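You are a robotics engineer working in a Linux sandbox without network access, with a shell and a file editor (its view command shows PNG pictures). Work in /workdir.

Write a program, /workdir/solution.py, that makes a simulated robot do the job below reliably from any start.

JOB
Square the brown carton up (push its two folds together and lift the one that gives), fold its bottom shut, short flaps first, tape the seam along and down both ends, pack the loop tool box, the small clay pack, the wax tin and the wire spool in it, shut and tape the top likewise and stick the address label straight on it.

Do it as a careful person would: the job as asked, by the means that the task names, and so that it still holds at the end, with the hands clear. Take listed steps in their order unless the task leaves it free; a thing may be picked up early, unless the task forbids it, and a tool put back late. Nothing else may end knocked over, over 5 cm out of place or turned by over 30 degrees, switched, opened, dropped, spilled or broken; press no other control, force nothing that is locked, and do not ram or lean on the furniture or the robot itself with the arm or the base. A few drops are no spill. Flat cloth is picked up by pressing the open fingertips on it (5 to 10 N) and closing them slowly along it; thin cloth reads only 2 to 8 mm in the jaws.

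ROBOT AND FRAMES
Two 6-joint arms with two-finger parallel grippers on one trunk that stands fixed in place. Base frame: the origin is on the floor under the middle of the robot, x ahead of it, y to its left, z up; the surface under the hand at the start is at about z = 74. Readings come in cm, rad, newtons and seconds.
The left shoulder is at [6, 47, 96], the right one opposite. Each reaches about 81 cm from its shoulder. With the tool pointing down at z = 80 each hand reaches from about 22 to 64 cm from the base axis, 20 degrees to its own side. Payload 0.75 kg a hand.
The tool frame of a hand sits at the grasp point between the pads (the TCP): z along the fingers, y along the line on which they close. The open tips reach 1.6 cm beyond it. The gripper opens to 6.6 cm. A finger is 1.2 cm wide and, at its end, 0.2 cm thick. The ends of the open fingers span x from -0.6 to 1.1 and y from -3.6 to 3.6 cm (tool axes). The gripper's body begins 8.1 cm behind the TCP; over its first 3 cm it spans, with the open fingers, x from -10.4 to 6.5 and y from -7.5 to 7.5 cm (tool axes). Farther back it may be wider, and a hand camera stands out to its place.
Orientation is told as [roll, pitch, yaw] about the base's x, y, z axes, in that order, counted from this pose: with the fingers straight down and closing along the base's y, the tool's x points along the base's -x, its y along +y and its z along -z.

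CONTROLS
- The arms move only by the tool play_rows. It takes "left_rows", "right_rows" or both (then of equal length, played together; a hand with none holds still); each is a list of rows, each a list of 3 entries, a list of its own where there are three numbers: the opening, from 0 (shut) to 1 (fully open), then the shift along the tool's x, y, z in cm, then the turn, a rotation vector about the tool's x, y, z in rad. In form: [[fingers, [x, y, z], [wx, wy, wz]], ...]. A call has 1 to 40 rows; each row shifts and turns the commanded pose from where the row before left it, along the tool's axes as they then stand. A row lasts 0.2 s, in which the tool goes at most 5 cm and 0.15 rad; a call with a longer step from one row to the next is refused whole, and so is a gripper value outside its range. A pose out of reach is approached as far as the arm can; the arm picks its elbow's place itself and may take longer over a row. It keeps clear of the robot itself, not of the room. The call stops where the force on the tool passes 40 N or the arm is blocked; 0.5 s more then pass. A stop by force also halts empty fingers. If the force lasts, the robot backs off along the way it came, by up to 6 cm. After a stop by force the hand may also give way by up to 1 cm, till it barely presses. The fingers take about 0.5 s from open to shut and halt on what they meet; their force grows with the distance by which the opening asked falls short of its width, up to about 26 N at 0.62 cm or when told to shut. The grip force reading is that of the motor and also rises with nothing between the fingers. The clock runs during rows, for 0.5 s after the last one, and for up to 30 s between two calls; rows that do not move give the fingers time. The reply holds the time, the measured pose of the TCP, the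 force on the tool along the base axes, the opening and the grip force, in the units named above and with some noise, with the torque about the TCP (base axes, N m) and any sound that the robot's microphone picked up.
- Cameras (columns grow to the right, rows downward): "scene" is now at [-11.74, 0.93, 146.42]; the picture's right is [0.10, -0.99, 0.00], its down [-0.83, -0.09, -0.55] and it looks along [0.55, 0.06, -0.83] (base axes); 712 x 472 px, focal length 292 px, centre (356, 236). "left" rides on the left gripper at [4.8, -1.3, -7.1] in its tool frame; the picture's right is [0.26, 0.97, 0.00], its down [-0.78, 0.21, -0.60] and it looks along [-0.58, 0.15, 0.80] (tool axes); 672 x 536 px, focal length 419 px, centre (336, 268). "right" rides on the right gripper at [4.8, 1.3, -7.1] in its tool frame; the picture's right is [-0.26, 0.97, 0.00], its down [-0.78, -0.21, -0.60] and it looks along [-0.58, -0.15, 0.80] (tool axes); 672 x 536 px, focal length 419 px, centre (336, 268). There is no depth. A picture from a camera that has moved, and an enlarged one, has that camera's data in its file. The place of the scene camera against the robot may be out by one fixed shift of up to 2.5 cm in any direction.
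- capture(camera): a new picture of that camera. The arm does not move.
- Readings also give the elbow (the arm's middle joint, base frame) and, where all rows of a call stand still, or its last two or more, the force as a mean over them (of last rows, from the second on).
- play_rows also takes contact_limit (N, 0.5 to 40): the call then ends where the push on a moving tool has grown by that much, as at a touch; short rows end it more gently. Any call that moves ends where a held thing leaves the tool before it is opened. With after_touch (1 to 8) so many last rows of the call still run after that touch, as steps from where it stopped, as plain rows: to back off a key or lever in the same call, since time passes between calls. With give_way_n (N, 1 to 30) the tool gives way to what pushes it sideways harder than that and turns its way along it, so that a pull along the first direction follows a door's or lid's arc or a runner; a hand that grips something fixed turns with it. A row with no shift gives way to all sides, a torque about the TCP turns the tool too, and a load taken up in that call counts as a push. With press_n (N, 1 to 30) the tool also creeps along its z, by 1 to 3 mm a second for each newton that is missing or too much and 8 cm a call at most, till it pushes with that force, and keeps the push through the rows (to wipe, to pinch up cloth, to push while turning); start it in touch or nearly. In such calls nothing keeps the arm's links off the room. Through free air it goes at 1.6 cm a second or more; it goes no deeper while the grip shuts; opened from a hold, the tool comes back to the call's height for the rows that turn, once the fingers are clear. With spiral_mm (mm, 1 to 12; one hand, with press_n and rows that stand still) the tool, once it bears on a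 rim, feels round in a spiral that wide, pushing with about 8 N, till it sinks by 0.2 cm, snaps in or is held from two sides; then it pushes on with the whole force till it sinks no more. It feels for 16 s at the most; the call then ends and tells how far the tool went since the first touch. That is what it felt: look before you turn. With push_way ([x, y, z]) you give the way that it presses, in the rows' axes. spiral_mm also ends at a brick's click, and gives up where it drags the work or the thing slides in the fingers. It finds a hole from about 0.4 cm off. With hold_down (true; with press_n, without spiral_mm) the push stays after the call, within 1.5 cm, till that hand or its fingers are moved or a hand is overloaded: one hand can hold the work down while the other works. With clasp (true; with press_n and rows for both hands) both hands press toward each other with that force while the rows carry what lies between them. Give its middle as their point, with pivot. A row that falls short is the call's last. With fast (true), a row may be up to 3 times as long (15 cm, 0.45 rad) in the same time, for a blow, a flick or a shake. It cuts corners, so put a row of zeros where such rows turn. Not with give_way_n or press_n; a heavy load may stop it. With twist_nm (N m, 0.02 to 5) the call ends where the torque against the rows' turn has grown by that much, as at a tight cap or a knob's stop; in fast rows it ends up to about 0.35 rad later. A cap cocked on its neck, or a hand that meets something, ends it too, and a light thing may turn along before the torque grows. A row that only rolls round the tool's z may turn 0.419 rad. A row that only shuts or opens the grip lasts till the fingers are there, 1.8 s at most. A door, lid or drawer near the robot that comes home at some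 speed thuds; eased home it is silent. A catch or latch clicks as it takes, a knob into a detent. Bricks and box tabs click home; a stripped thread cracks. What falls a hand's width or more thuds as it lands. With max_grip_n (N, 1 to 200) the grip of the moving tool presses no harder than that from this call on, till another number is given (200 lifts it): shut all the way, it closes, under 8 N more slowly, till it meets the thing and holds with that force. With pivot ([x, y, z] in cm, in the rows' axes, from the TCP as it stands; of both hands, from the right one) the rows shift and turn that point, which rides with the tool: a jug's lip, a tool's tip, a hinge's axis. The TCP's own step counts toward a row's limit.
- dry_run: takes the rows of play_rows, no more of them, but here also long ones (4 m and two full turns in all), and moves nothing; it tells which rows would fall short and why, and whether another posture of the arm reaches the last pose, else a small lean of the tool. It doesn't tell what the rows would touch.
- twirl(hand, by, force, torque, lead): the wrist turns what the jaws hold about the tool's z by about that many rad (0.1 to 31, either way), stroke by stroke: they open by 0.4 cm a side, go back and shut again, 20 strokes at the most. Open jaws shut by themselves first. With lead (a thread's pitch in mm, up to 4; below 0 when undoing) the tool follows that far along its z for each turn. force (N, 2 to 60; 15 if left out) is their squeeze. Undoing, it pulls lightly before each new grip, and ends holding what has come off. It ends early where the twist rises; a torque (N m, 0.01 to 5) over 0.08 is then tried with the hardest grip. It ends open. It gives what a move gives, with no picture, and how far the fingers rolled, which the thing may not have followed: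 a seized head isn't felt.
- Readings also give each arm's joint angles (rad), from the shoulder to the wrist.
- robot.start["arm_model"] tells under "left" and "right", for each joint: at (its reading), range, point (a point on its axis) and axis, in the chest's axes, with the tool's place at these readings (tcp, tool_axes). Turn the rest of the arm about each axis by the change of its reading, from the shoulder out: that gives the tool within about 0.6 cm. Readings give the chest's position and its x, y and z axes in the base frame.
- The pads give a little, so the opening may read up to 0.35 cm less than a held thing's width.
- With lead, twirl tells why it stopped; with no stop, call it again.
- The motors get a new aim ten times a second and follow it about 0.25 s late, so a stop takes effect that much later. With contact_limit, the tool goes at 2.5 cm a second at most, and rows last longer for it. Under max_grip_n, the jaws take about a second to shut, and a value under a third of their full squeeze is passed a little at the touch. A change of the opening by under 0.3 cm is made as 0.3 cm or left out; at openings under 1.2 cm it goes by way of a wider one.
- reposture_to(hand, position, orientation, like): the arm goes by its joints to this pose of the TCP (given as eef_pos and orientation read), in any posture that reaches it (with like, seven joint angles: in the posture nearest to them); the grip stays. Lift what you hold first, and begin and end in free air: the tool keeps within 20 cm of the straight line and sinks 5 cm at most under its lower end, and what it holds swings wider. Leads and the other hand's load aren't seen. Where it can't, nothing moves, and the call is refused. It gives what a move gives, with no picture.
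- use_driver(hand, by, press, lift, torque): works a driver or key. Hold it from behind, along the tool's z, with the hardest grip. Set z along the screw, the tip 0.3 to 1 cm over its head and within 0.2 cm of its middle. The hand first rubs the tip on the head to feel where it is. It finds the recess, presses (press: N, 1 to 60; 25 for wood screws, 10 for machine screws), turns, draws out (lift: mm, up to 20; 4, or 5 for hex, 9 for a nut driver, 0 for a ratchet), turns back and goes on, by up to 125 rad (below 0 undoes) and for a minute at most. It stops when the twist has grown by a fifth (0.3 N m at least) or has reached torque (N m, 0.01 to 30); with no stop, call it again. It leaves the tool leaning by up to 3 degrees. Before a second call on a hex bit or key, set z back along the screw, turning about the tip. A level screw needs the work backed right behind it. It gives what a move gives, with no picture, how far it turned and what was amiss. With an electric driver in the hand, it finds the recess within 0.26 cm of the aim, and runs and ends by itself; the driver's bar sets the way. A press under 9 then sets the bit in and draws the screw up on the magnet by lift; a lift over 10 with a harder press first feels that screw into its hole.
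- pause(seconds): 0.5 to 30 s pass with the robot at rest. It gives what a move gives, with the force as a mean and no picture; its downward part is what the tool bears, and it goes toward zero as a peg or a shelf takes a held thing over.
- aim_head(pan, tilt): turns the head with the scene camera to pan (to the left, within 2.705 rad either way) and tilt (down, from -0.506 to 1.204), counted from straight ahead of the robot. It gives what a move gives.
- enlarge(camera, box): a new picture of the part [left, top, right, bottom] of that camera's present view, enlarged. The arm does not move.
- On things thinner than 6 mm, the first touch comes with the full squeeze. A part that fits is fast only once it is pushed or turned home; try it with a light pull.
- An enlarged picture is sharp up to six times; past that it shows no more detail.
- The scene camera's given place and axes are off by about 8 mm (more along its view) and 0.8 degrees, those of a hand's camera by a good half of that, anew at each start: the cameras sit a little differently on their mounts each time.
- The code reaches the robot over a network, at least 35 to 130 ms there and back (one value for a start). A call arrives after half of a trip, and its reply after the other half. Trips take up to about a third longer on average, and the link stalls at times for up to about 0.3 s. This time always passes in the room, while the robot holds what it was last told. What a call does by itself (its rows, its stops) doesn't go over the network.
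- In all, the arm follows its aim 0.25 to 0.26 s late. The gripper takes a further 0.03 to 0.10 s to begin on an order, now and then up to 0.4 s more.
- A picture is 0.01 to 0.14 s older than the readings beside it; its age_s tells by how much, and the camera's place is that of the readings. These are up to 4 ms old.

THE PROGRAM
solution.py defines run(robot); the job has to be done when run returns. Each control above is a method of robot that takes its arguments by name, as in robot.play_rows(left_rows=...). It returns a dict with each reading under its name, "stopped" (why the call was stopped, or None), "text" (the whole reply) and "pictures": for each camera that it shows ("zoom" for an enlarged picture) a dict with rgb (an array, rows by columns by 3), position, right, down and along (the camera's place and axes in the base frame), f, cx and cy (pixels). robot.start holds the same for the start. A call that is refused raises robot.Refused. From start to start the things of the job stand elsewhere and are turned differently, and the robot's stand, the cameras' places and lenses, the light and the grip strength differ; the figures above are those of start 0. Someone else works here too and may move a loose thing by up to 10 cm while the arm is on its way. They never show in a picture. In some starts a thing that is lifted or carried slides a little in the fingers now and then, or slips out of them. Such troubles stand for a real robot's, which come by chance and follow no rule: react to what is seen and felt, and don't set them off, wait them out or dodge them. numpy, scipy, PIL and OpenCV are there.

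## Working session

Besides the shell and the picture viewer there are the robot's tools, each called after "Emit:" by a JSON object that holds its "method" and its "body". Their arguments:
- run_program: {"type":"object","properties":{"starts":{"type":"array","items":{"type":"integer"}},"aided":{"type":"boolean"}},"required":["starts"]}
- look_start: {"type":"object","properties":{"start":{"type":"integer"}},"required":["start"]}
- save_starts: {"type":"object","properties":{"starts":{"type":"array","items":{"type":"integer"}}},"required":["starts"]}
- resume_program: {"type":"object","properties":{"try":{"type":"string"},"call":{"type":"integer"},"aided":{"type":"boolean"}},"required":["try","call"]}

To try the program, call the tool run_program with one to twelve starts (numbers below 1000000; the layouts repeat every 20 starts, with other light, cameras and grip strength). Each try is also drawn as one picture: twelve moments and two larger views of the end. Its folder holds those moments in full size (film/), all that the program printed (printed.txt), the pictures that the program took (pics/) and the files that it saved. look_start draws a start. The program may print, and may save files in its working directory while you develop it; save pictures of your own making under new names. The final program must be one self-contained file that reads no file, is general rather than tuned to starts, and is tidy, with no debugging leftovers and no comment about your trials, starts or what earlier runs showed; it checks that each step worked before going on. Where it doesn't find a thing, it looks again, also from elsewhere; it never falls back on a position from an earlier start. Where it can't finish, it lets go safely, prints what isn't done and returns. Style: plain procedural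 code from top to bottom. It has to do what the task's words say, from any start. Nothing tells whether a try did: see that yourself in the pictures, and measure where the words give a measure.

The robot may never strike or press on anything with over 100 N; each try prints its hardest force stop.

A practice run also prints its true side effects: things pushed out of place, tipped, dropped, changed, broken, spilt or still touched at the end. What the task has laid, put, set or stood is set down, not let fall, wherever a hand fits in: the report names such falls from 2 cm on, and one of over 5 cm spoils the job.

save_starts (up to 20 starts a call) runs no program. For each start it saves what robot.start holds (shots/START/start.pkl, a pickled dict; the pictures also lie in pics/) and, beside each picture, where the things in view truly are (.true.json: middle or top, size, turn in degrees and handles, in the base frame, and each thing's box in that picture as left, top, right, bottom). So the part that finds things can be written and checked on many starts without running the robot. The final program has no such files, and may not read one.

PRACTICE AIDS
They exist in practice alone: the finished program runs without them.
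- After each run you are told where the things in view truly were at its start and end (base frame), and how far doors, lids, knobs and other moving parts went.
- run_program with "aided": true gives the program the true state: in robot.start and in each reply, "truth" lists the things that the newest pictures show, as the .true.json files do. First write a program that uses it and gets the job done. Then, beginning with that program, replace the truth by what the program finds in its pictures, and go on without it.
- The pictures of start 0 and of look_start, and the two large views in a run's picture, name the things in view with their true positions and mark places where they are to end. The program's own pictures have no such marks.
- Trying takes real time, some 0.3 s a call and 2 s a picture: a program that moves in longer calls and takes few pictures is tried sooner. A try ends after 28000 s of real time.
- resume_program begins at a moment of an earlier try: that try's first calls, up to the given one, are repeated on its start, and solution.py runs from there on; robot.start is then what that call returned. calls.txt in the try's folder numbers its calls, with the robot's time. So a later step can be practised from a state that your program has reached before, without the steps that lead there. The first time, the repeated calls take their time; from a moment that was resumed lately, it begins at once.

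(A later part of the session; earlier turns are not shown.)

View /workdir/v/a.png

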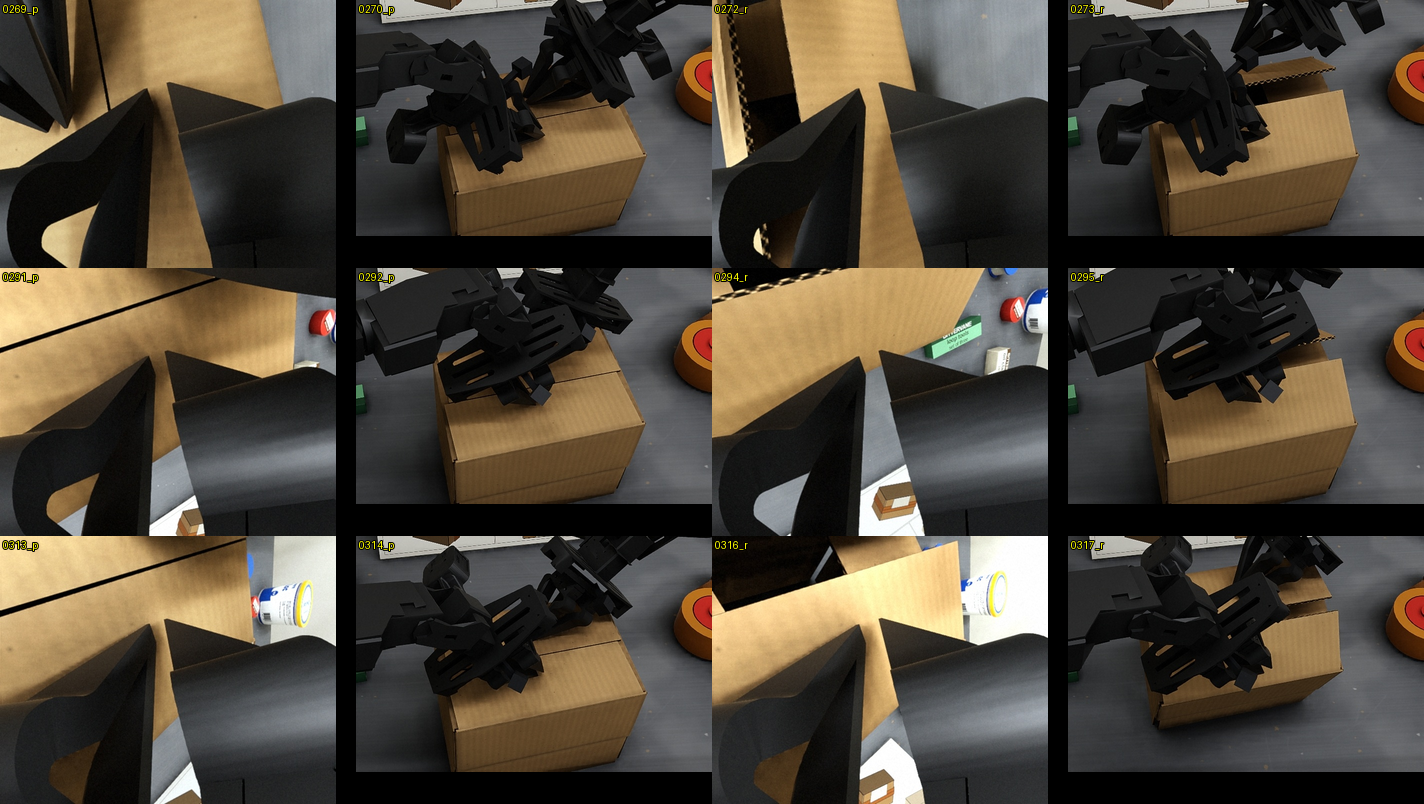

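```bash
cd /workdir && wc -l dev/*.py && cat dev/motion.py
```

```text
   188 dev/back.py
     9 dev/base0.py
    57 dev/dbg.py
   102 dev/exp_close.py
    49 dev/exp_gun1.py
    33 dev/exp_sq1.py
    56 dev/exp_stand.py
    87 dev/exp_tape.py
    68 dev/exp_tape1.py
    51 dev/exp_tape2.py
    47 dev/fake.py
    63 dev/fitflat.py
    43 dev/fitjoint.py
    22 dev/fitk.py
   431 dev/front.py
    36 dev/hooks.py
   337 dev/job.py
    41 dev/kin.py
    34 dev/layouts.py
    34 dev/lib0.py
   330 dev/motion.py
   161 dev/motion_old.py
   190 dev/see2.py
    20 dev/t1.py
    28 dev/t2.py
    16 dev/t3.py
    17 dev/tfit.py
    21 dev/tools.py
    12 dev/tthings.py
   500 dev/vision.py
  3083 total
import re

import cv2
import numpy as np
from scipy.ndimage import map_coordinates
from scipy.optimize import least_squares
from scipy.spatial.transform import Rotation as Rot

HANDS = ('left', 'right')
TABLE = 74.0
UP = np.array([0.0, 0.0, 1.0])
DOWN = np.diag([-1.0, 1.0, -1.0])
SHOULDER = {'left': np.array([6.0, 47.0, 96.0]), 'right': np.array([6.0, -47.0, 96.0])}
SIGN = {'left': -1, 'right': 1}
Q_LOW = np.array([-3.054, -1.815, 0.035, -3.054, -1.8326, -3.054])
Q_HIGH = np.array([3.054, 1.2217, 3.1067, 3.054, 2.199, 3.054])
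HAND_LENGTH = 19.97
TIP = np.array([0.25, 0.0, 1.56])
STIFFNESS = np.array([140.0, 290.0, 450.0, 65.0, 180.0, 20.0])
SAG = np.radians([0.0, 0.19, 0.075, 0.55, 0.25, 0.0])
FRICTION = np.radians([0.17, 0.35, 0.25, 0.26, 0.22, 0.18])
LOAD_FRICTION = np.radians([0.0, 0.085, 0.06, 0.0, 0.0, 0.0])
S = {}


class Failure(Exception):
    pass


# ---------------------------------------------------------------- geometry

def first(row):
    return row[0]


def vec(*v):
    return np.array(v, float)


def unit(v):
    return np.asarray(v, float) / np.linalg.norm(v)


def turn(v):
    return Rot.from_rotvec(np.asarray(v, float)).as_matrix()


def rotvec(R):
    return Rot.from_matrix(R).as_rotvec()


def cos_sin(degrees):
    return np.cos(np.radians(degrees)), np.sin(np.radians(degrees))


def rx(degrees):
    c, s = cos_sin(degrees)
    return np.array([[1, 0, 0], [0, c, -s], [0, s, c]])


def ry(degrees):
    c, s = cos_sin(degrees)
    return np.array([[c, 0, s], [0, 1, 0], [-s, 0, c]])


def rz(degrees):
    c, s = cos_sin(degrees)
    return np.array([[c, -s, 0], [s, c, 0], [0, 0, 1]])


def axes(z, x=None, y=None):
    """The rotation with the given z axis whose x (or y) axis is nearest to the given one."""
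    z = unit(z)
    if x is None:
        x = np.cross(y, z)
    x = unit(np.asarray(x, float) - z * np.dot(x, z))
    return np.stack([x, np.cross(z, x), z], 1)


# ---------------------------------------------------------------- the arms

def links(hand, q):
    """Joint axes, elbow, wrist and the tool's axes."""
    s, d = SIGN[hand], np.degrees(q)
    upper = rz(s * d[0]) @ ry(d[1])
    fore = upper @ ry(d[2])
    rolled = fore @ rz(s * d[3])
    R = rolled @ ry(d[4]) @ rz(s * d[5])
    elbow = SHOULDER[hand] + upper @ vec(6, 0, 30)
    hinges = np.array([s * UP, upper[:, 1], upper[:, 1], s * fore[:, 2], rolled[:, 1], s * R[:, 2]])
    return hinges, elbow, elbow + 30 * fore[:, 2], R


def fk(hand, q):
    _, _, wrist, R = links(hand, q)
    return wrist + HAND_LENGTH * R[:, 2], R


def ik(hand, p, R, flip=1):
    """Joint angles for a pose, with the wrist bent to the side given by flip."""
    s = SIGN[hand]
    w = np.asarray(p) - HAND_LENGTH * R[:, 2] - SHOULDER[hand]
    upper, kink = np.hypot(6, 30), np.arctan2(6, 30)
    c = np.clip((w @ w - upper ** 2 - 900) / (60 * upper), -1, 1)
    bend = np.arccos(c)
    q0 = np.arctan2(w[1], w[0])
    q1 = np.arctan2(np.hypot(w[0], w[1]), w[2]) - np.arctan2(30 * np.sin(bend), upper + 30 * c) - kink
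    M = (rz(np.degrees(q0)) @ ry(np.degrees(q1 + bend + kink))).T @ R
    return vec(s * q0, q1, bend + kink, s * np.arctan2(flip * M[1, 2], flip * M[0, 2]),
               flip * np.arccos(np.clip(M[2, 2], -1, 1)), s * np.arctan2(flip * M[2, 1], -flip * M[2, 0]))


def slack(q):
    """How far a posture is from the joints' ends, the stretched arm and the straight wrist."""
    return min((q - Q_LOW).min(), (Q_HIGH - q).min(), q[2] - 0.45, abs(q[4]) - 0.15, 2.0 - q[4])


def ease(hand, path, flip=1):
    """The least slack along a path; below zero also where the wrist would have to spin round."""
    q = np.array([ik(hand, *point[:2], flip) for point in path])
    return min(min(slack(a) for a in q), 1 - np.abs(np.diff(q, axis=0)).max(initial=0))


def leverage(hand, q, point):
    """Rows: the torque in N m at each joint for 1 N at the point."""
    hinges, elbow, wrist, _ = links(hand, q)
    roots = np.array([SHOULDER[hand], SHOULDER[hand], elbow, elbow, wrist, wrist])
    return np.cross(hinges, point - roots) / 100


def weight(hand, q):
    """The torque of the arm's own weight at each joint."""
    _, elbow, wrist, R = links(hand, q)
    parts = ((2, 7.8, 0.35 * SHOULDER[hand] + 0.65 * elbow), (3, 2.9, 0.6 * elbow + 0.4 * wrist),
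             (4, 3.9, 0.2 * elbow + 0.8 * wrist), (6, 7.8, wrist + R @ vec(-1, 0, 9)))
    return -sum(load * leverage(hand, q, centre)[:, 2] * (np.arange(6) < last) for last, load, centre in parts)


def note(reply):
    S['read'].update({key: value for key, value in reply.items() if key != 'pictures'})
    return reply


def read_pose(hand):
    r = S['read']
    return np.array(r[hand + '_eef_pos']), Rot.from_euler('xyz', r[hand + '_orientation']).as_matrix() @ DOWN


def read_joints(hand):
    return np.delete(S['read'][hand + '_joint angles'], 2)


def joints(hand):
    return read_joints(hand) + S[hand]['offset']


def pose(hand):
    return fk(hand, joints(hand))


def tip(hand):
    p, R = pose(hand)
    return p + R @ TIP


def width(hand):
    return S['read'][hand + '_width']


def force(hand):
    return np.array(S['read'][hand + '_contact_force'])


def begin(robot):
    S.clear()
    S.update(read={}, rips=0)
    note(robot.start)
    for hand in HANDS:
        S[hand] = dict(offset=np.zeros(6), mount=np.zeros(6), grip=1.0, load=None, contact=TIP, carrying=False)
        anchor(robot, hand)


def rest(hand):
    """Takes the place where the arm stands for its aim."""
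    arm = S[hand]
    arm.update(aim=pose(hand), q=joints(hand), way=np.zeros(6), trim=np.zeros(6), push=np.zeros(3), strain=np.zeros(6),
               goal=(*arm['sent'], arm['grip']))


def command(hand, q):
    """The pose to ask for so that the soft, rubbing joints come to rest at q, bearing their load and pushing as wanted."""
    arm = S[hand]
    p, R = fk(hand, q)
    strain = leverage(hand, q, p + R @ arm['contact']) @ arm['push'] / STIFFNESS
    if arm['load'] is not None:
        strain += arm['load'][0] * leverage(hand, q, p + R @ arm['load'][1])[:, 2] / STIFFNESS
    arm.update(way=np.clip(arm['way'] + (q - arm['q'] + strain - arm['strain']) / 0.004, -1, 1), q=q, strain=strain)
    torque = weight(hand, q)
    lead = arm['way'] * (FRICTION + LOAD_FRICTION * np.abs(torque)) - SAG * torque + strain + arm['trim']
    return fk(hand, q - arm['offset'] + lead)


def rebend(robot, hand, p, R, flip):
    """Goes to a pose high in free air, with the wrist bent to the given side."""
    arm, q = S[hand], ik(hand, p, R, flip) - S[hand]['offset']
    arm['sent'] = fk(hand, q)
    note(robot.reposture_to(hand=hand, position=arm['sent'][0].tolist(), like=np.insert(q, 2, 0).tolist(),
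                            orientation=Rot.from_matrix(arm['sent'][1] @ DOWN.T).as_euler('xyz').tolist()))
    rest(hand)


def swing(robot, hand, p, R):
    """Goes to a pose by the joints, through free air, never below the straight line."""
    arm = S[hand]
    start, goal = arm['q'], ik(hand, p, R, np.sign(arm['q'][4]))
    low, path = arm['aim'][0][2], []
    for t in np.linspace(0, 1, 2 + int(np.abs((goal - start) * vec(2, 2, 1.5, 1, 1, 1)).max() / 0.12))[1:]:
        place, facing = fk(hand, start + (goal - start) * t)
        place[2] = max(place[2], low + (p[2] - low) * t)
        path.append((place, facing))
    arm['trim'] = np.zeros(6)
    return play(robot, {hand: path})


def line(a, b, step=2.0, angle=0.1, count=None):
    w = rotvec(a[1].T @ b[1])
    if count is None:
        count = int(max(1, np.ceil(np.linalg.norm(b[0] - a[0]) / step), np.ceil(np.linalg.norm(w) / angle)))
    return [(a[0] + (b[0] - a[0]) * t, a[1] @ turn(w * t)) for t in np.arange(1, count + 1) / count]


def play(robot, paths, **options):
    """Leads the hands along lists of poses, in step with each other; a pose may carry an opening and a push.

    Gives None, or why the motion was cut short."""
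    hands, goals = tuple(paths) if options else HANDS, []
    for k in range(max(len(path) for path in paths.values())):
        for hand, path in paths.items():
            arm, point = S[hand], path[min(k, len(path) - 1)]
            arm.update(zip(('aim', 'grip', 'push'), (point[:2], *point[2:])))
            arm['goal'] = (*command(hand, ik(hand, *arm['aim'], np.sign(arm['q'][4]))), float(np.clip(arm['grip'], 0, 1)))
        goals.append({hand: S[hand]['goal'] for hand in hands})
    while goals:
        trail, done = {hand: [S[hand]['sent']] for hand in hands}, []
        for k, goal in enumerate(goals):
            pieces = max(len(line(trail[hand][-1], goal[hand], 4.8, 0.145)) for hand in hands)
            done += [k] * (pieces - 1) + [k + 1]
            for hand in hands:
                trail[hand] += [(p, R, goal[hand][2]) for p, R in line(trail[hand][-1], goal[hand], count=pieces)]
        rows = {hand + '_rows': [[b[2], (a[1].T @ (b[0] - a[0])).tolist(), rotvec(a[1].T @ b[1]).tolist()]
                                 for a, b in zip(poses, poses[1:41])] for hand, poses in trail.items()}
        reply = note(robot.play_rows(**rows, **options))
        why, last = reply['stopped'], min(40, len(done))
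        if not why and 'out of reach' in reply['text']:
            for hand in paths:
                anchor(robot, hand)
            return 'out of reach'
        for hand in hands:
            S[hand]['sent'] = sent_after_stop(hand, trail[hand], why) if why else trail[hand][last][:2]
        if why and 'left the tool' in why and not any(S[hand]['carrying'] for hand in paths):
            row = re.search(r'row (\d+)', why)
            goals = goals[min(done[min(int(row[1]), last) - 1 if row else last - 1], len(goals) - 1):]
        elif why:
            for hand in paths:
                rest(hand)
            return why
        else:
            goals = goals[done[last - 1]:]
    return None


def anchor(robot, hand):
    """Makes the commanded pose known again by sending the arm to where it stands."""
    r, S[hand]['sent'] = S['read'], read_pose(hand)
    try:
        note(robot.reposture_to(hand=hand, position=list(r[hand + '_eef_pos']), orientation=list(r[hand + '_orientation']),
                                like=list(r[hand + '_joint angles'])))
    except robot.Refused:
        pass
    rest(hand)


def sent_after_stop(hand, poses, why):
    row = re.search(r'row (\d+)', why)
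    if not row or "row's line" not in why:
        return read_pose(hand)
    a, b = poses[int(row[1]) - 1:int(row[1]) + 1]
    d = b[0] - a[0]
    t = (read_pose(hand)[0] - a[0]) @ d / max(d @ d, 1e-9)
    return a[0] + t * d, a[1] @ turn(rotvec(a[1].T @ b[1]) * np.clip(t, 0, 1))


def move(robot, hand, p=None, R=None, step=2.0, angle=0.1, **options):
    a = S[hand]['aim']
    b = (a[0] if p is None else np.array(p, float), a[1] if R is None else R)
    return play(robot, {hand: line(a, b, step, angle)}, **options)


def shift(robot, hand, d, **options):
    return move(robot, hand, S[hand]['aim'][0] + np.asarray(d, float), **options)


def grip(robot, hand, opening, rows=2, **options):
    S[hand]['grip'] = opening
    return play(robot, {hand: [S[hand]['aim']] * rows}, **options)


def pushing(hand, push, rows=6):
    """The path on which a hand stays where it is and its push changes to the given force."""
    arm = S[hand]
    return [(*arm['aim'], arm['grip'], f) for f in np.linspace(arm['push'], push, rows + 1)[1:]]


def press(robot, hand, push, rows=6):
    return play(robot, {hand: pushing(hand, push, rows)})


def settle(robot, *hands, within=0.15, times=3):
    """Trims the commands till the hands stand at their aims."""
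    for _ in range(times):
        off = [h for h in hands if within < np.linalg.norm(pose(h)[0] - S[h]['aim'][0]) < 4]
        if not off:
            break
        for hand in off:
            arm = S[hand]
            error = arm['q'] - joints(hand)
            worth = np.abs(error) > 0.0015
            arm['way'] = np.where(worth, np.sign(error), arm['way'])
            arm['trim'] = arm['trim'] + error * worth
        play(robot, {hand: [S[hand]['aim']] * 2 for hand in off})
```

```bash
cd /workdir && cat dev/job.py
```

```text
from vision import *

SIDE = {'left': 1, 'right': -1}
LEFT = vec(0, 1, 0)
AJAR = 0.12
LONG_FLAP, SHORT_FLAP = {'left': NEAR, 'right': FAR}, {'left': LEFT_END, 'right': RIGHT_END}


def at(point, R, *opening):
    """The pose that puts the fingertips at a point."""
    return (point - R @ TIP, R, *opening)


def leaning(toward, degrees, x):
    """The tool pointing down, with its wrist leant toward a side."""
    c, s = cos_sin(degrees)
    return axes(-s * np.asarray(toward) - c * UP, x=x)


def approach(robot, hand, p, R, opening=None, by=None):
    """Comes to a pose from a point a little off it, from behind and above if none is given."""
    if opening is not None:
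        S[hand]['grip'] = opening
    swing(robot, hand, p + (3 * UP - 5 * R[:, 2] if by is None else by), R)
    move(robot, hand, p, step=1.5)
    settle(robot, hand)


def withdraw(robot, hand, back=6, up=3):
    shift(robot, hand, up * UP - back * S[hand]['aim'][1][:, 2])


def park(robot, *hands):
    for hand in hands:
        swing(robot, hand, PARK[hand], DOWN)


def on_long_flap(hand, box, along, angle, tilt=None, gap=0):
    """The pose with the jaws astride a long flap: the near one for the left hand, the far one for the right.

    Angles count inward from upright; with a gap, the inner finger lies on the flap."""
    (c, u, w), k = box, SIDE[hand]
    flap, tool = (np.array(cos_sin(a)) @ [UP, k * w] for a in (angle, angle if tilt is None else tilt))
    R = axes(-np.array(cos_sin(30 if hand == 'left' else 48)) @ [tool, k * u], x=u)
    point = c - k * HALF_WIDTH * w + along * k * u + (4.5 + 0.3 * gap) * flap
    return at(point - gap / 2 * R[:, 1] * np.sign(k * w @ R[:, 1]), R, gap / 6.6)


def pinch_long_flap(robot, hand, box, along, angle):
    p, R, _ = on_long_flap(hand, box, along, angle)
    approach(robot, hand, p, R, 0.6, -8 * R[:, 2])
    grip(robot, hand, 0, 4)


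def let_go(robot, hand):
    grip(robot, hand, 0.5, 3)
    withdraw(robot, hand, 7, 1)


def through(keys, count=5):
    """Points on the straight lines from key to key."""
    return [point for a, b in zip(keys, keys[1:]) for point in np.linspace(a, b, count + 1)[1:]]


def between(box, goal, t):
    u = unit(box[1] + t * (goal[1] - box[1]))
    return box[0] + t * (goal[0] - box[0]) + min(1, 4 * t, 4 - 4 * t) * 0.7 * UP, u, np.cross(u, UP)


def bend_long_flaps(robot, box, goal, along, angle):
    """Takes the carton to its goal by its two pinched long flaps, bends them alike and eases them back."""
    start = {hand: S['carton'][LONG_FLAP[hand]] for hand in HANDS}
    play(robot, {hand: [on_long_flap(hand, between(box, goal, t), along, start[hand]) for t in np.linspace(0, 1, 13)[1:]] for hand in HANDS})
    keys = [(angle, angle, 0)] if angle > -30 else [(-28, -28, 0), (-30, -28, 3.5), (angle, -28, 3.5)]
    play(robot, {hand: [on_long_flap(hand, goal, along, *key) for key in through([(start[hand], start[hand], 0)] + keys, 12)] for hand in HANDS})
    DEBUG(robot, 'bent', *HANDS)
    note(robot.pause(seconds=4))
    keys = [keys[-1], (0.45 * angle, 0.45 * angle, keys[-1][2])]
    play(robot, {hand: [on_long_flap(hand, goal, along, *key) for key in through(keys, 8)] for hand in HANDS})
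    S['carton'][:LEFT_END] = *goal[0][:2], np.degrees(np.arctan2(goal[2][1], goal[2][0])), 0, 0.4 * angle, 0.4 * angle


def over_short_hinge(hand, box, inward, height, lean, gap):
    """The pose that puts the inner fingertip at a place measured from the hinge of the hand's short flap."""
    (c, u, w), k = box, SIDE[hand]
    R = leaning(k * u, lean, k * w)
    point = c + k * (HALF_LENGTH - inward) * u + (height - 0.4) * UP - (3.2 if hand == 'left' else 5) * w
    return at(point + gap / 2 * R[:, 1] * np.sign(k * u @ R[:, 1]), R, gap / 6.6)


def fold_short_flap(robot, hand, box):
    """Pushes a short flap in next to the near wall, then nips it against its wall so that it will stay level."""
    keys = [(-2.4, 5.8, 25, 6.6), (0, 5.9, 25, 6.6), (3.5, 5, 25, 6.6), (5.4, 2.9, 18, 6.6), (5.5, -0.9, 14, 6.6),
            (4.7, -2.1, 14, 5.8), (3.2, -2.8, 14, 4.2), (1.3, -2.8, 14, 1.35)]
    approach(robot, hand, *over_short_hinge(hand, box, *keys[0]), 6 * UP + SIDE[hand] * box[1])
    for i, j in ((0, 2), (2, 4), (4, 6), (6, 7)):
        play(robot, {hand: [over_short_hinge(hand, box, *key) for key in through(keys[i:j + 1])]})
        DEBUG(robot, j, hand)


def release_short_flaps(robot, box):
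    note(robot.pause(seconds=10))
    keys = [(1.3, -2.8, 14, 1.35), (3, -2, 14, 4.2), (3, 2, 14, 4.6), (1, 9, 14, 4.6)]
    play(robot, {hand: [over_short_hinge(hand, box, *key) for key in through(keys)] for hand in HANDS})


def press_long_flaps(robot, box):
    """Pushes both half-shut long flaps down at once, so that the carton stays where it is, and no harder than they need."""
    c, u, w = box

    def arc(hand, angle, push):
        k, (cos, sin) = SIDE[hand], cos_sin(angle)
        r = np.interp(angle, [0, 90], [6.2, 5.2])
        point = c - k * (HALF_WIDTH - r * sin + cos) * w + (r * cos + 0.6 * sin) * UP
        return *at(point, leaning(k * rz(11) @ u, 45 - 5 * k, -w)), AJAR, push * (k * cos * w - sin * UP)

    for hand in HANDS:
        approach(robot, hand, *arc(hand, 8, 0)[:3], 6 * UP - 3 * SIDE[hand] * w)
    play(robot, {hand: [arc(hand, *key) for key in through([(8, 0), (45, 3), (70, 4.5), (92, 5)], 8)] for hand in HANDS})
    DEBUG(robot, 'pressed', *HANDS)
    note(robot.pause(seconds=6))
    play(robot, {hand: [arc(hand, *key) for key in through([(92, 5), (60, 0), (30, 0)])] for hand in HANDS})
    for hand in HANDS:
        withdraw(robot, hand, 5, 4)


def hold_seam(robot, box):
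    """Holds both long flaps down with the open left hand, one finger on each."""
    c, u, w = box
    R = leaning(u, 45, -u)
    path = [at(c + 6 * u + (5.3 * cos + 0.6) * UP, R, min(1, (HALF_WIDTH - 5.3 * sin - 0.2) / 3.3))
            for cos, sin in map(cos_sin, np.linspace(40, 90, 10))]
    approach(robot, 'left', *path[0], 3 * UP)
    play(robot, {'left': [(*point, -k * 0.8 * UP) for k, point in enumerate(path)]})
    press(robot, 'left', -HOLD * UP)


HOLD = 18
ROLLER, ROLL, GUN_LOAD = vec(-17.8, -3.17, 0.8), vec(-7.8, 2.8, -0.7), (3.8, vec(-8.5, 1.4, -0.4))


def gun_facing(yaw, pitch, lean):
    c, s = cos_sin(lean)
    return rz(yaw) @ ry(pitch) @ axes([1, 0, 0], x=[0, s, c])


def gun_rising(handle, yaw):
    """The way from the gun lying on its side to the gun standing on its nose, the table bearing it all the while."""
    path = []
    for turned, pitch, lean, dx, dy in through([(-90, 90, -90, 0, 0), (-63, 50, -75, 4, -1), (-40, 20, -42, 9, -1)], 10):
        R = gun_facing(yaw + turned, pitch, lean)
        z, p = R[2], handle + rz(yaw - 5) @ vec(dx, dy, 0)
        flat = vec(z[0], z[1], 0) / (np.hypot(z[0], z[1]) + 0.02)
        p[2] = TABLE + 0.2 - min((c - r * flat - 2.7 * np.sign(z[2]) * UP) @ z for c, r in ((ROLLER - 1.5 * UP, 1.9), (ROLL, 5.3)))
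        path.append((p, R))
    return path


def take_gun(robot, handle, yaw):
    approach(robot, 'right', handle + 4 * UP, rz(yaw) @ DOWN, 0.8, 8 * UP)
    move(robot, 'right', handle, step=1)
    grip(robot, 'right', 0, 4)
    play(robot, {'right': gun_rising(handle, yaw)})
    S['right'].update(load=GUN_LOAD, contact=ROLLER)
    move(robot, 'right', S['right']['aim'][0] + vec(-3, 0, 14), gun_facing(-25, 5, -15))


def return_gun(robot, handle, yaw):
    path = gun_rising(handle, yaw)[::-1] + [(handle, rz(yaw) @ DOWN)]
    move(robot, 'right', path[0][0] + vec(-3, 0, 14), gun_facing(-25, 5, -15))
    move(robot, 'right', *path[0])
    S['right'].update(load=None, contact=TIP)
    play(robot, {'right': path})
    grip(robot, 'right', 0.8, 3)
    shift(robot, 'right', 12 * UP)


def roller_pose(box, along, height, lean, facing=0, push=0, twist=0):
    """The pose that puts the gun's roller on a place of the seam, measured from its right end.

    Facing tells the surface there: -90 on the right wall, 0 on top and 90 on the left wall.
    Twist is the angle by which the hand is turned ahead of the gun."""
    c, u, w = box
    R, normal = axes(w, x=np.array(cos_sin(lean)) @ [UP, u]) @ ry(-4), np.array(cos_sin(facing)) @ [UP, u]
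    return c + (along - SEAM / 2) * u + (height + 0.2) * UP + 1.25 * normal - R @ ROLLER, R @ rz(twist), 0, -push * normal


def pried():
    """The angle by which the gun's handle has levered the jaws open."""
    return np.clip(35 * (width('right') - S['handle'] - 0.03), 0, 25)


def roll_on(robot, box, keys):
    """Leads the roller through keys, offset along the surface by what the soft arm has been straying."""
    normal = np.array(cos_sin(keys[-1][3])) @ [UP, box[1]]
    S['drift'] -= normal * (normal @ S['drift'])
    play(robot, {'right': [(p + S['drift'], *rest) for p, *rest in (roller_pose(box, *key) for key in keys)]})


def roll(robot, box, keys):
    """Rolls the gun from key to key in short pieces, steering by the readings."""
    for a, b in zip(keys, keys[1:]):
        pieces = int(np.ceil((np.abs(np.subtract(b, a)) / vec(2.5, 2, 12, 45, 20)).max()))
        for part in np.split(np.array(through([a, b], 5 * pieces)), pieces):
            roll_on(robot, box, [(*key, pried()) for key in part])
            (p, R), (q, Q) = roller_pose(box, *part[-1])[:2], pose('right')
            S['drift'] = np.clip(S['drift'] + 0.7 * (p + R @ ROLLER - q - Q @ rz(-pried()) @ ROLLER), -2.5, 2.5)
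            DEBUG(robot, part[-1].round(1), 'right', quiet=True)
        DEBUG(robot, b)


SEAM = 22.7


def hold_far_flap(robot, box):
    """Bears on the carton with the left hand, beside the gun's way."""
    c, u, w = box
    side = unit(w + u)
    R = leaning(side, 58, side)
    approach(robot, 'left', *at(c + 5.5 * w + 7.5 * u + 1.8 * UP, R), 0.25, 7 * UP + 3 * u)
    shift(robot, 'left', -1.0 * UP, step=0.5)
    press(robot, 'left', -12 * UP)


def tape_first_half(robot, box):
    """Lays tape up the right wall and onto the seam, while the left hand holds the flaps."""
    move(robot, 'right', *roller_pose(box, -2, -5.5, -32, -90)[:2])
    settle(robot, 'right')
    S.update(drift=np.zeros(3), handle=width('right'))
    S['right']['trim'] = np.zeros(6)
    roll(robot, box, [(-2, -5.5, -32, -90, 0), (-1, -4.5, -32, -90, 0), (-0.3, -4.5, -32, -90, 0)])
    keys = [(-0.3, -4.5, -32, -90, 0, 0), (0, -4.2, -32, -90, 6, 7), (0, -2.1, -32, -90, 6, 11), (0, 0, -32, -90, 6, 15),
            (0, 3, -32, -90, 3, 15)]
    roll_on(robot, box, through(keys, 4))
    DEBUG(robot, 'wall', quiet=True)
    roll(robot, box, [(0, 1.5, -32, 0, 0), (1.5, 1.5, -20, 0, 0), (1.5, 0, -15, 0, 14), (4, 0, 5, 0, 14), (9, 0, 10, 0, 14)])


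def tape_second_half(robot, box):
    """Lays tape along the rest of the seam and down the left wall, and tips the gun back onto its blade."""
    roll(robot, box, [(9, 0, 10, 0, 14), (20, 0, 15, 0, 14), (SEAM - 0.3, 0, 22, 0, 14), (SEAM + 0.3, 0, 42, 45, 5), (SEAM, -0.5, 50, 90, 2)])
    keys = [(SEAM, -0.5, 50, 90, 2, 0), (SEAM, -1, 51, 90, 5, -5), (SEAM, -3, 52, 90, 5, -9), (SEAM, -5.2, 52, 90, 5, -13)]
    roll_on(robot, box, through(keys, 5))
    DEBUG(robot, 'wall', quiet=True)
    roll_on(robot, box, through([keys[-1], (SEAM + 0.3, -5.2, 32, 90, 2, -11)], 6))
    DEBUG(robot, 'cut', quiet=True)
    keys = [(SEAM + 0.3, -5.2, 32, 90, 2, -11), (SEAM + 1.5, -5, 15, 90, 0, -6), (SEAM + 2.5, -3, 5, 90, 0, 0), (SEAM + 3, 7, 0, 90, 0, 0),
            (SEAM / 2, 8, 0, 90, 0, 0), (0, 8, 0, 90, 0, 0), (-9, 7, -15, 90, 0, 0)]
    roll_on(robot, box, through(keys, 5))


def quarter_turn(robot, place, u, start):
    """Clasps the carton by its ends and rolls it toward the robot by a right angle, close above the table.

    Start tells how far it has been rolled from standing on its top flaps. The right fingertips turn it, the left are a pivot."""
    w = np.cross(u, UP)
    depth, tilt = (4.5, -0.1) if start == 0 else (7.6, 0.1)

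    def clasp(hand, angle, gap, push, lift=0):
        k, (cos, sin) = SIDE[hand], cos_sin(start + angle)
        opening, side = sin * w - cos * UP, cos * w + sin * UP
        middle = vec(*place[:2], TABLE + 8.7 * abs(cos) + 7.85 * sin + lift) + (depth - 8.7) * opening + 2.8 * side
        R = leaning(u, 48, -u) if hand == 'left' else axes(u - tilt * opening, x=-opening)
        return *at(middle + k * (SEAM / 2 + gap + 0.55 * (k > 0)) * u, R), 1 if k < 0 else AJAR, -k * push * u

    for hand in HANDS:
        approach(robot, hand, *clasp(hand, 0, 2, 0)[:3], 8 * UP + SIDE[hand] * u)
    for keys, count in (([(0, 2, 0, 0), (0, -0.2, 0, 0), (0, -0.2, 11, 0)], 6), ([(0, -0.2, 11, 0), (10, -0.2, 11, 1), (45, -0.2, 11, 1)], 7),
                        ([(45, -0.2, 11, 1), (80, -0.2, 11, 1), (90, -0.2, 11, 0)], 7), ([(90, -0.2, 11, 0), (90, 0, 0, 0), (90, 2, 0, 0)], 5)):
        play(robot, {hand: [clasp(hand, *key) for key in through(keys, count)] for hand in HANDS})
        DEBUG(robot, keys[-1][0], *HANDS)
    play(robot, {hand: line(S[hand]['aim'], (S[hand]['aim'][0] + 8 * UP, S[hand]['aim'][1])) for hand in HANDS})


def on_label(point, yaw, pitch, skew=0):
    """The pose with the jaws flat on a point of the label, which runs on toward yaw and down by pitch."""
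    return at(point, rz(yaw) @ ry(pitch) @ rz(skew) @ axes([1, 0, 0], y=-UP))


def take_label(robot, middle, yaw):
    d = rz(yaw) @ vec(1, 0, 0)
    point = middle - (LABEL[0] / 2 - 1.2) * d
    rebend(robot, 'left', *on_label(point - 6 * d + 14 * UP, yaw, 14), -1)
    approach(robot, 'left', *on_label(point - 3 * d + 0.5 * UP, yaw, 14), 0.35, 4 * UP - d)
    DEBUG(robot, 'before', 'left')
    move(robot, 'left', *on_label(point, yaw, 14), step=0.5)
    settle(robot, 'left')
    DEBUG(robot, 'at', 'left')
    grip(robot, 'left', 0, 4)
    DEBUG(robot, 'shut', 'left')
    for k in (1, 2, 3):
        move(robot, 'left', point + k * (0.6 * d + 2.2 * UP) - S['left']['aim'][1] @ TIP, step=0.4)
        DEBUG(robot, k, 'left')
    shift(robot, 'left', 5 * UP, step=0.7)
    DEBUG(robot, 'off', 'left')


def stick_label(robot, box):
    """Lays the label on the near flap, along the seam, pins it, lets it go and wipes it down."""
    c, u, w = box
    yaw, middle = np.degrees(np.arctan2(-u[1], -u[0])), c - 3.1 * w + 0.2 * UP

    def holding(along, height, pitch, aside=0):
        return on_label(middle + along * u + aside * w + height * UP, yaw, pitch)

    def wiping(along, height, gap, push):
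        return *at(middle + along * u + height * UP, leaning(-u, 35, u)), max(AJAR, gap / 6.6), -push * UP

    swing(robot, 'left', *holding(10, 10, 8))
    move(robot, 'left', *holding(3.4, 6, 8))
    settle(robot, 'left')
    play(robot, {'left': [holding(*key) for key in through([(3.4, 6, 8), (3.4, 3.6, 8), (3.9, 2.2, 12), (4.2, 1.3, 16)], 6)]})
    approach(robot, 'right', *wiping(-4.2, 1.5, 0, 0)[:3], 7 * UP - 2 * u)
    play(robot, {'right': [wiping(*key) for key in through([(-4.2, 1.5, 0, 0), (-4.2, 0.3, 0, 0), (-4.2, 0.3, 0, 7)])]})
    DEBUG(robot, 'pinned', *HANDS)
    play(robot, {'left': [(*holding(*key), 0.2) for key in through([(4.2, 1.9, 16), (4.2, 1.9, 16), (7.5, 2.2, 16), (11, 6, 25)], 6)]})
    DEBUG(robot, 'out', 'left')
    play(robot, {'left': [(*holding(*key), AJAR) for key in through([(11, 6, 25, 0), (8.5, 3, 35, 7), (8.5, 0.4, 35, 7)], 6)]})
    press(robot, 'left', -14 * UP)
    DEBUG(robot, 'held', 'left')
    keys = [(-4.2, 0.3, 0, 7), (-4.2, 0.3, 0, 0)]
    for along in (-1.5, 1.5):
        keys += [(along - 1.5, 2, 0, 0), (along, 1.2, 0, 0), (along, 0.3, 0, 4), (along, 0.3, 0, 0)]
    for gap in (0, 4.6):
        keys += [(keys[-1][0], 2.5, 0, 0), (5, 2.5, gap, 0), (5, 0.3, gap, 0), (5, 0.3, gap, 7)]
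        keys += [(along, 0.3, gap, 7) for along in (2, -1.5, -5)] + [(-5, 0.3, gap, 0)]
    for k in range(0, len(keys) - 1, 4):
        play(robot, {'right': [wiping(*key) for key in through(keys[k:k + 5])]})
        DEBUG(robot, k, 'right')
    withdraw(robot, 'right', 6, 5)
    press(robot, 'left', 0 * UP)
    move(robot, 'left', *holding(12, 9, 15, 5))
    move(robot, 'left', *holding(16, 18, 10, 0))
    rebend(robot, 'left', PARK['left'], DOWN, 1)


def DEBUG(robot, *a, **k): pass
```

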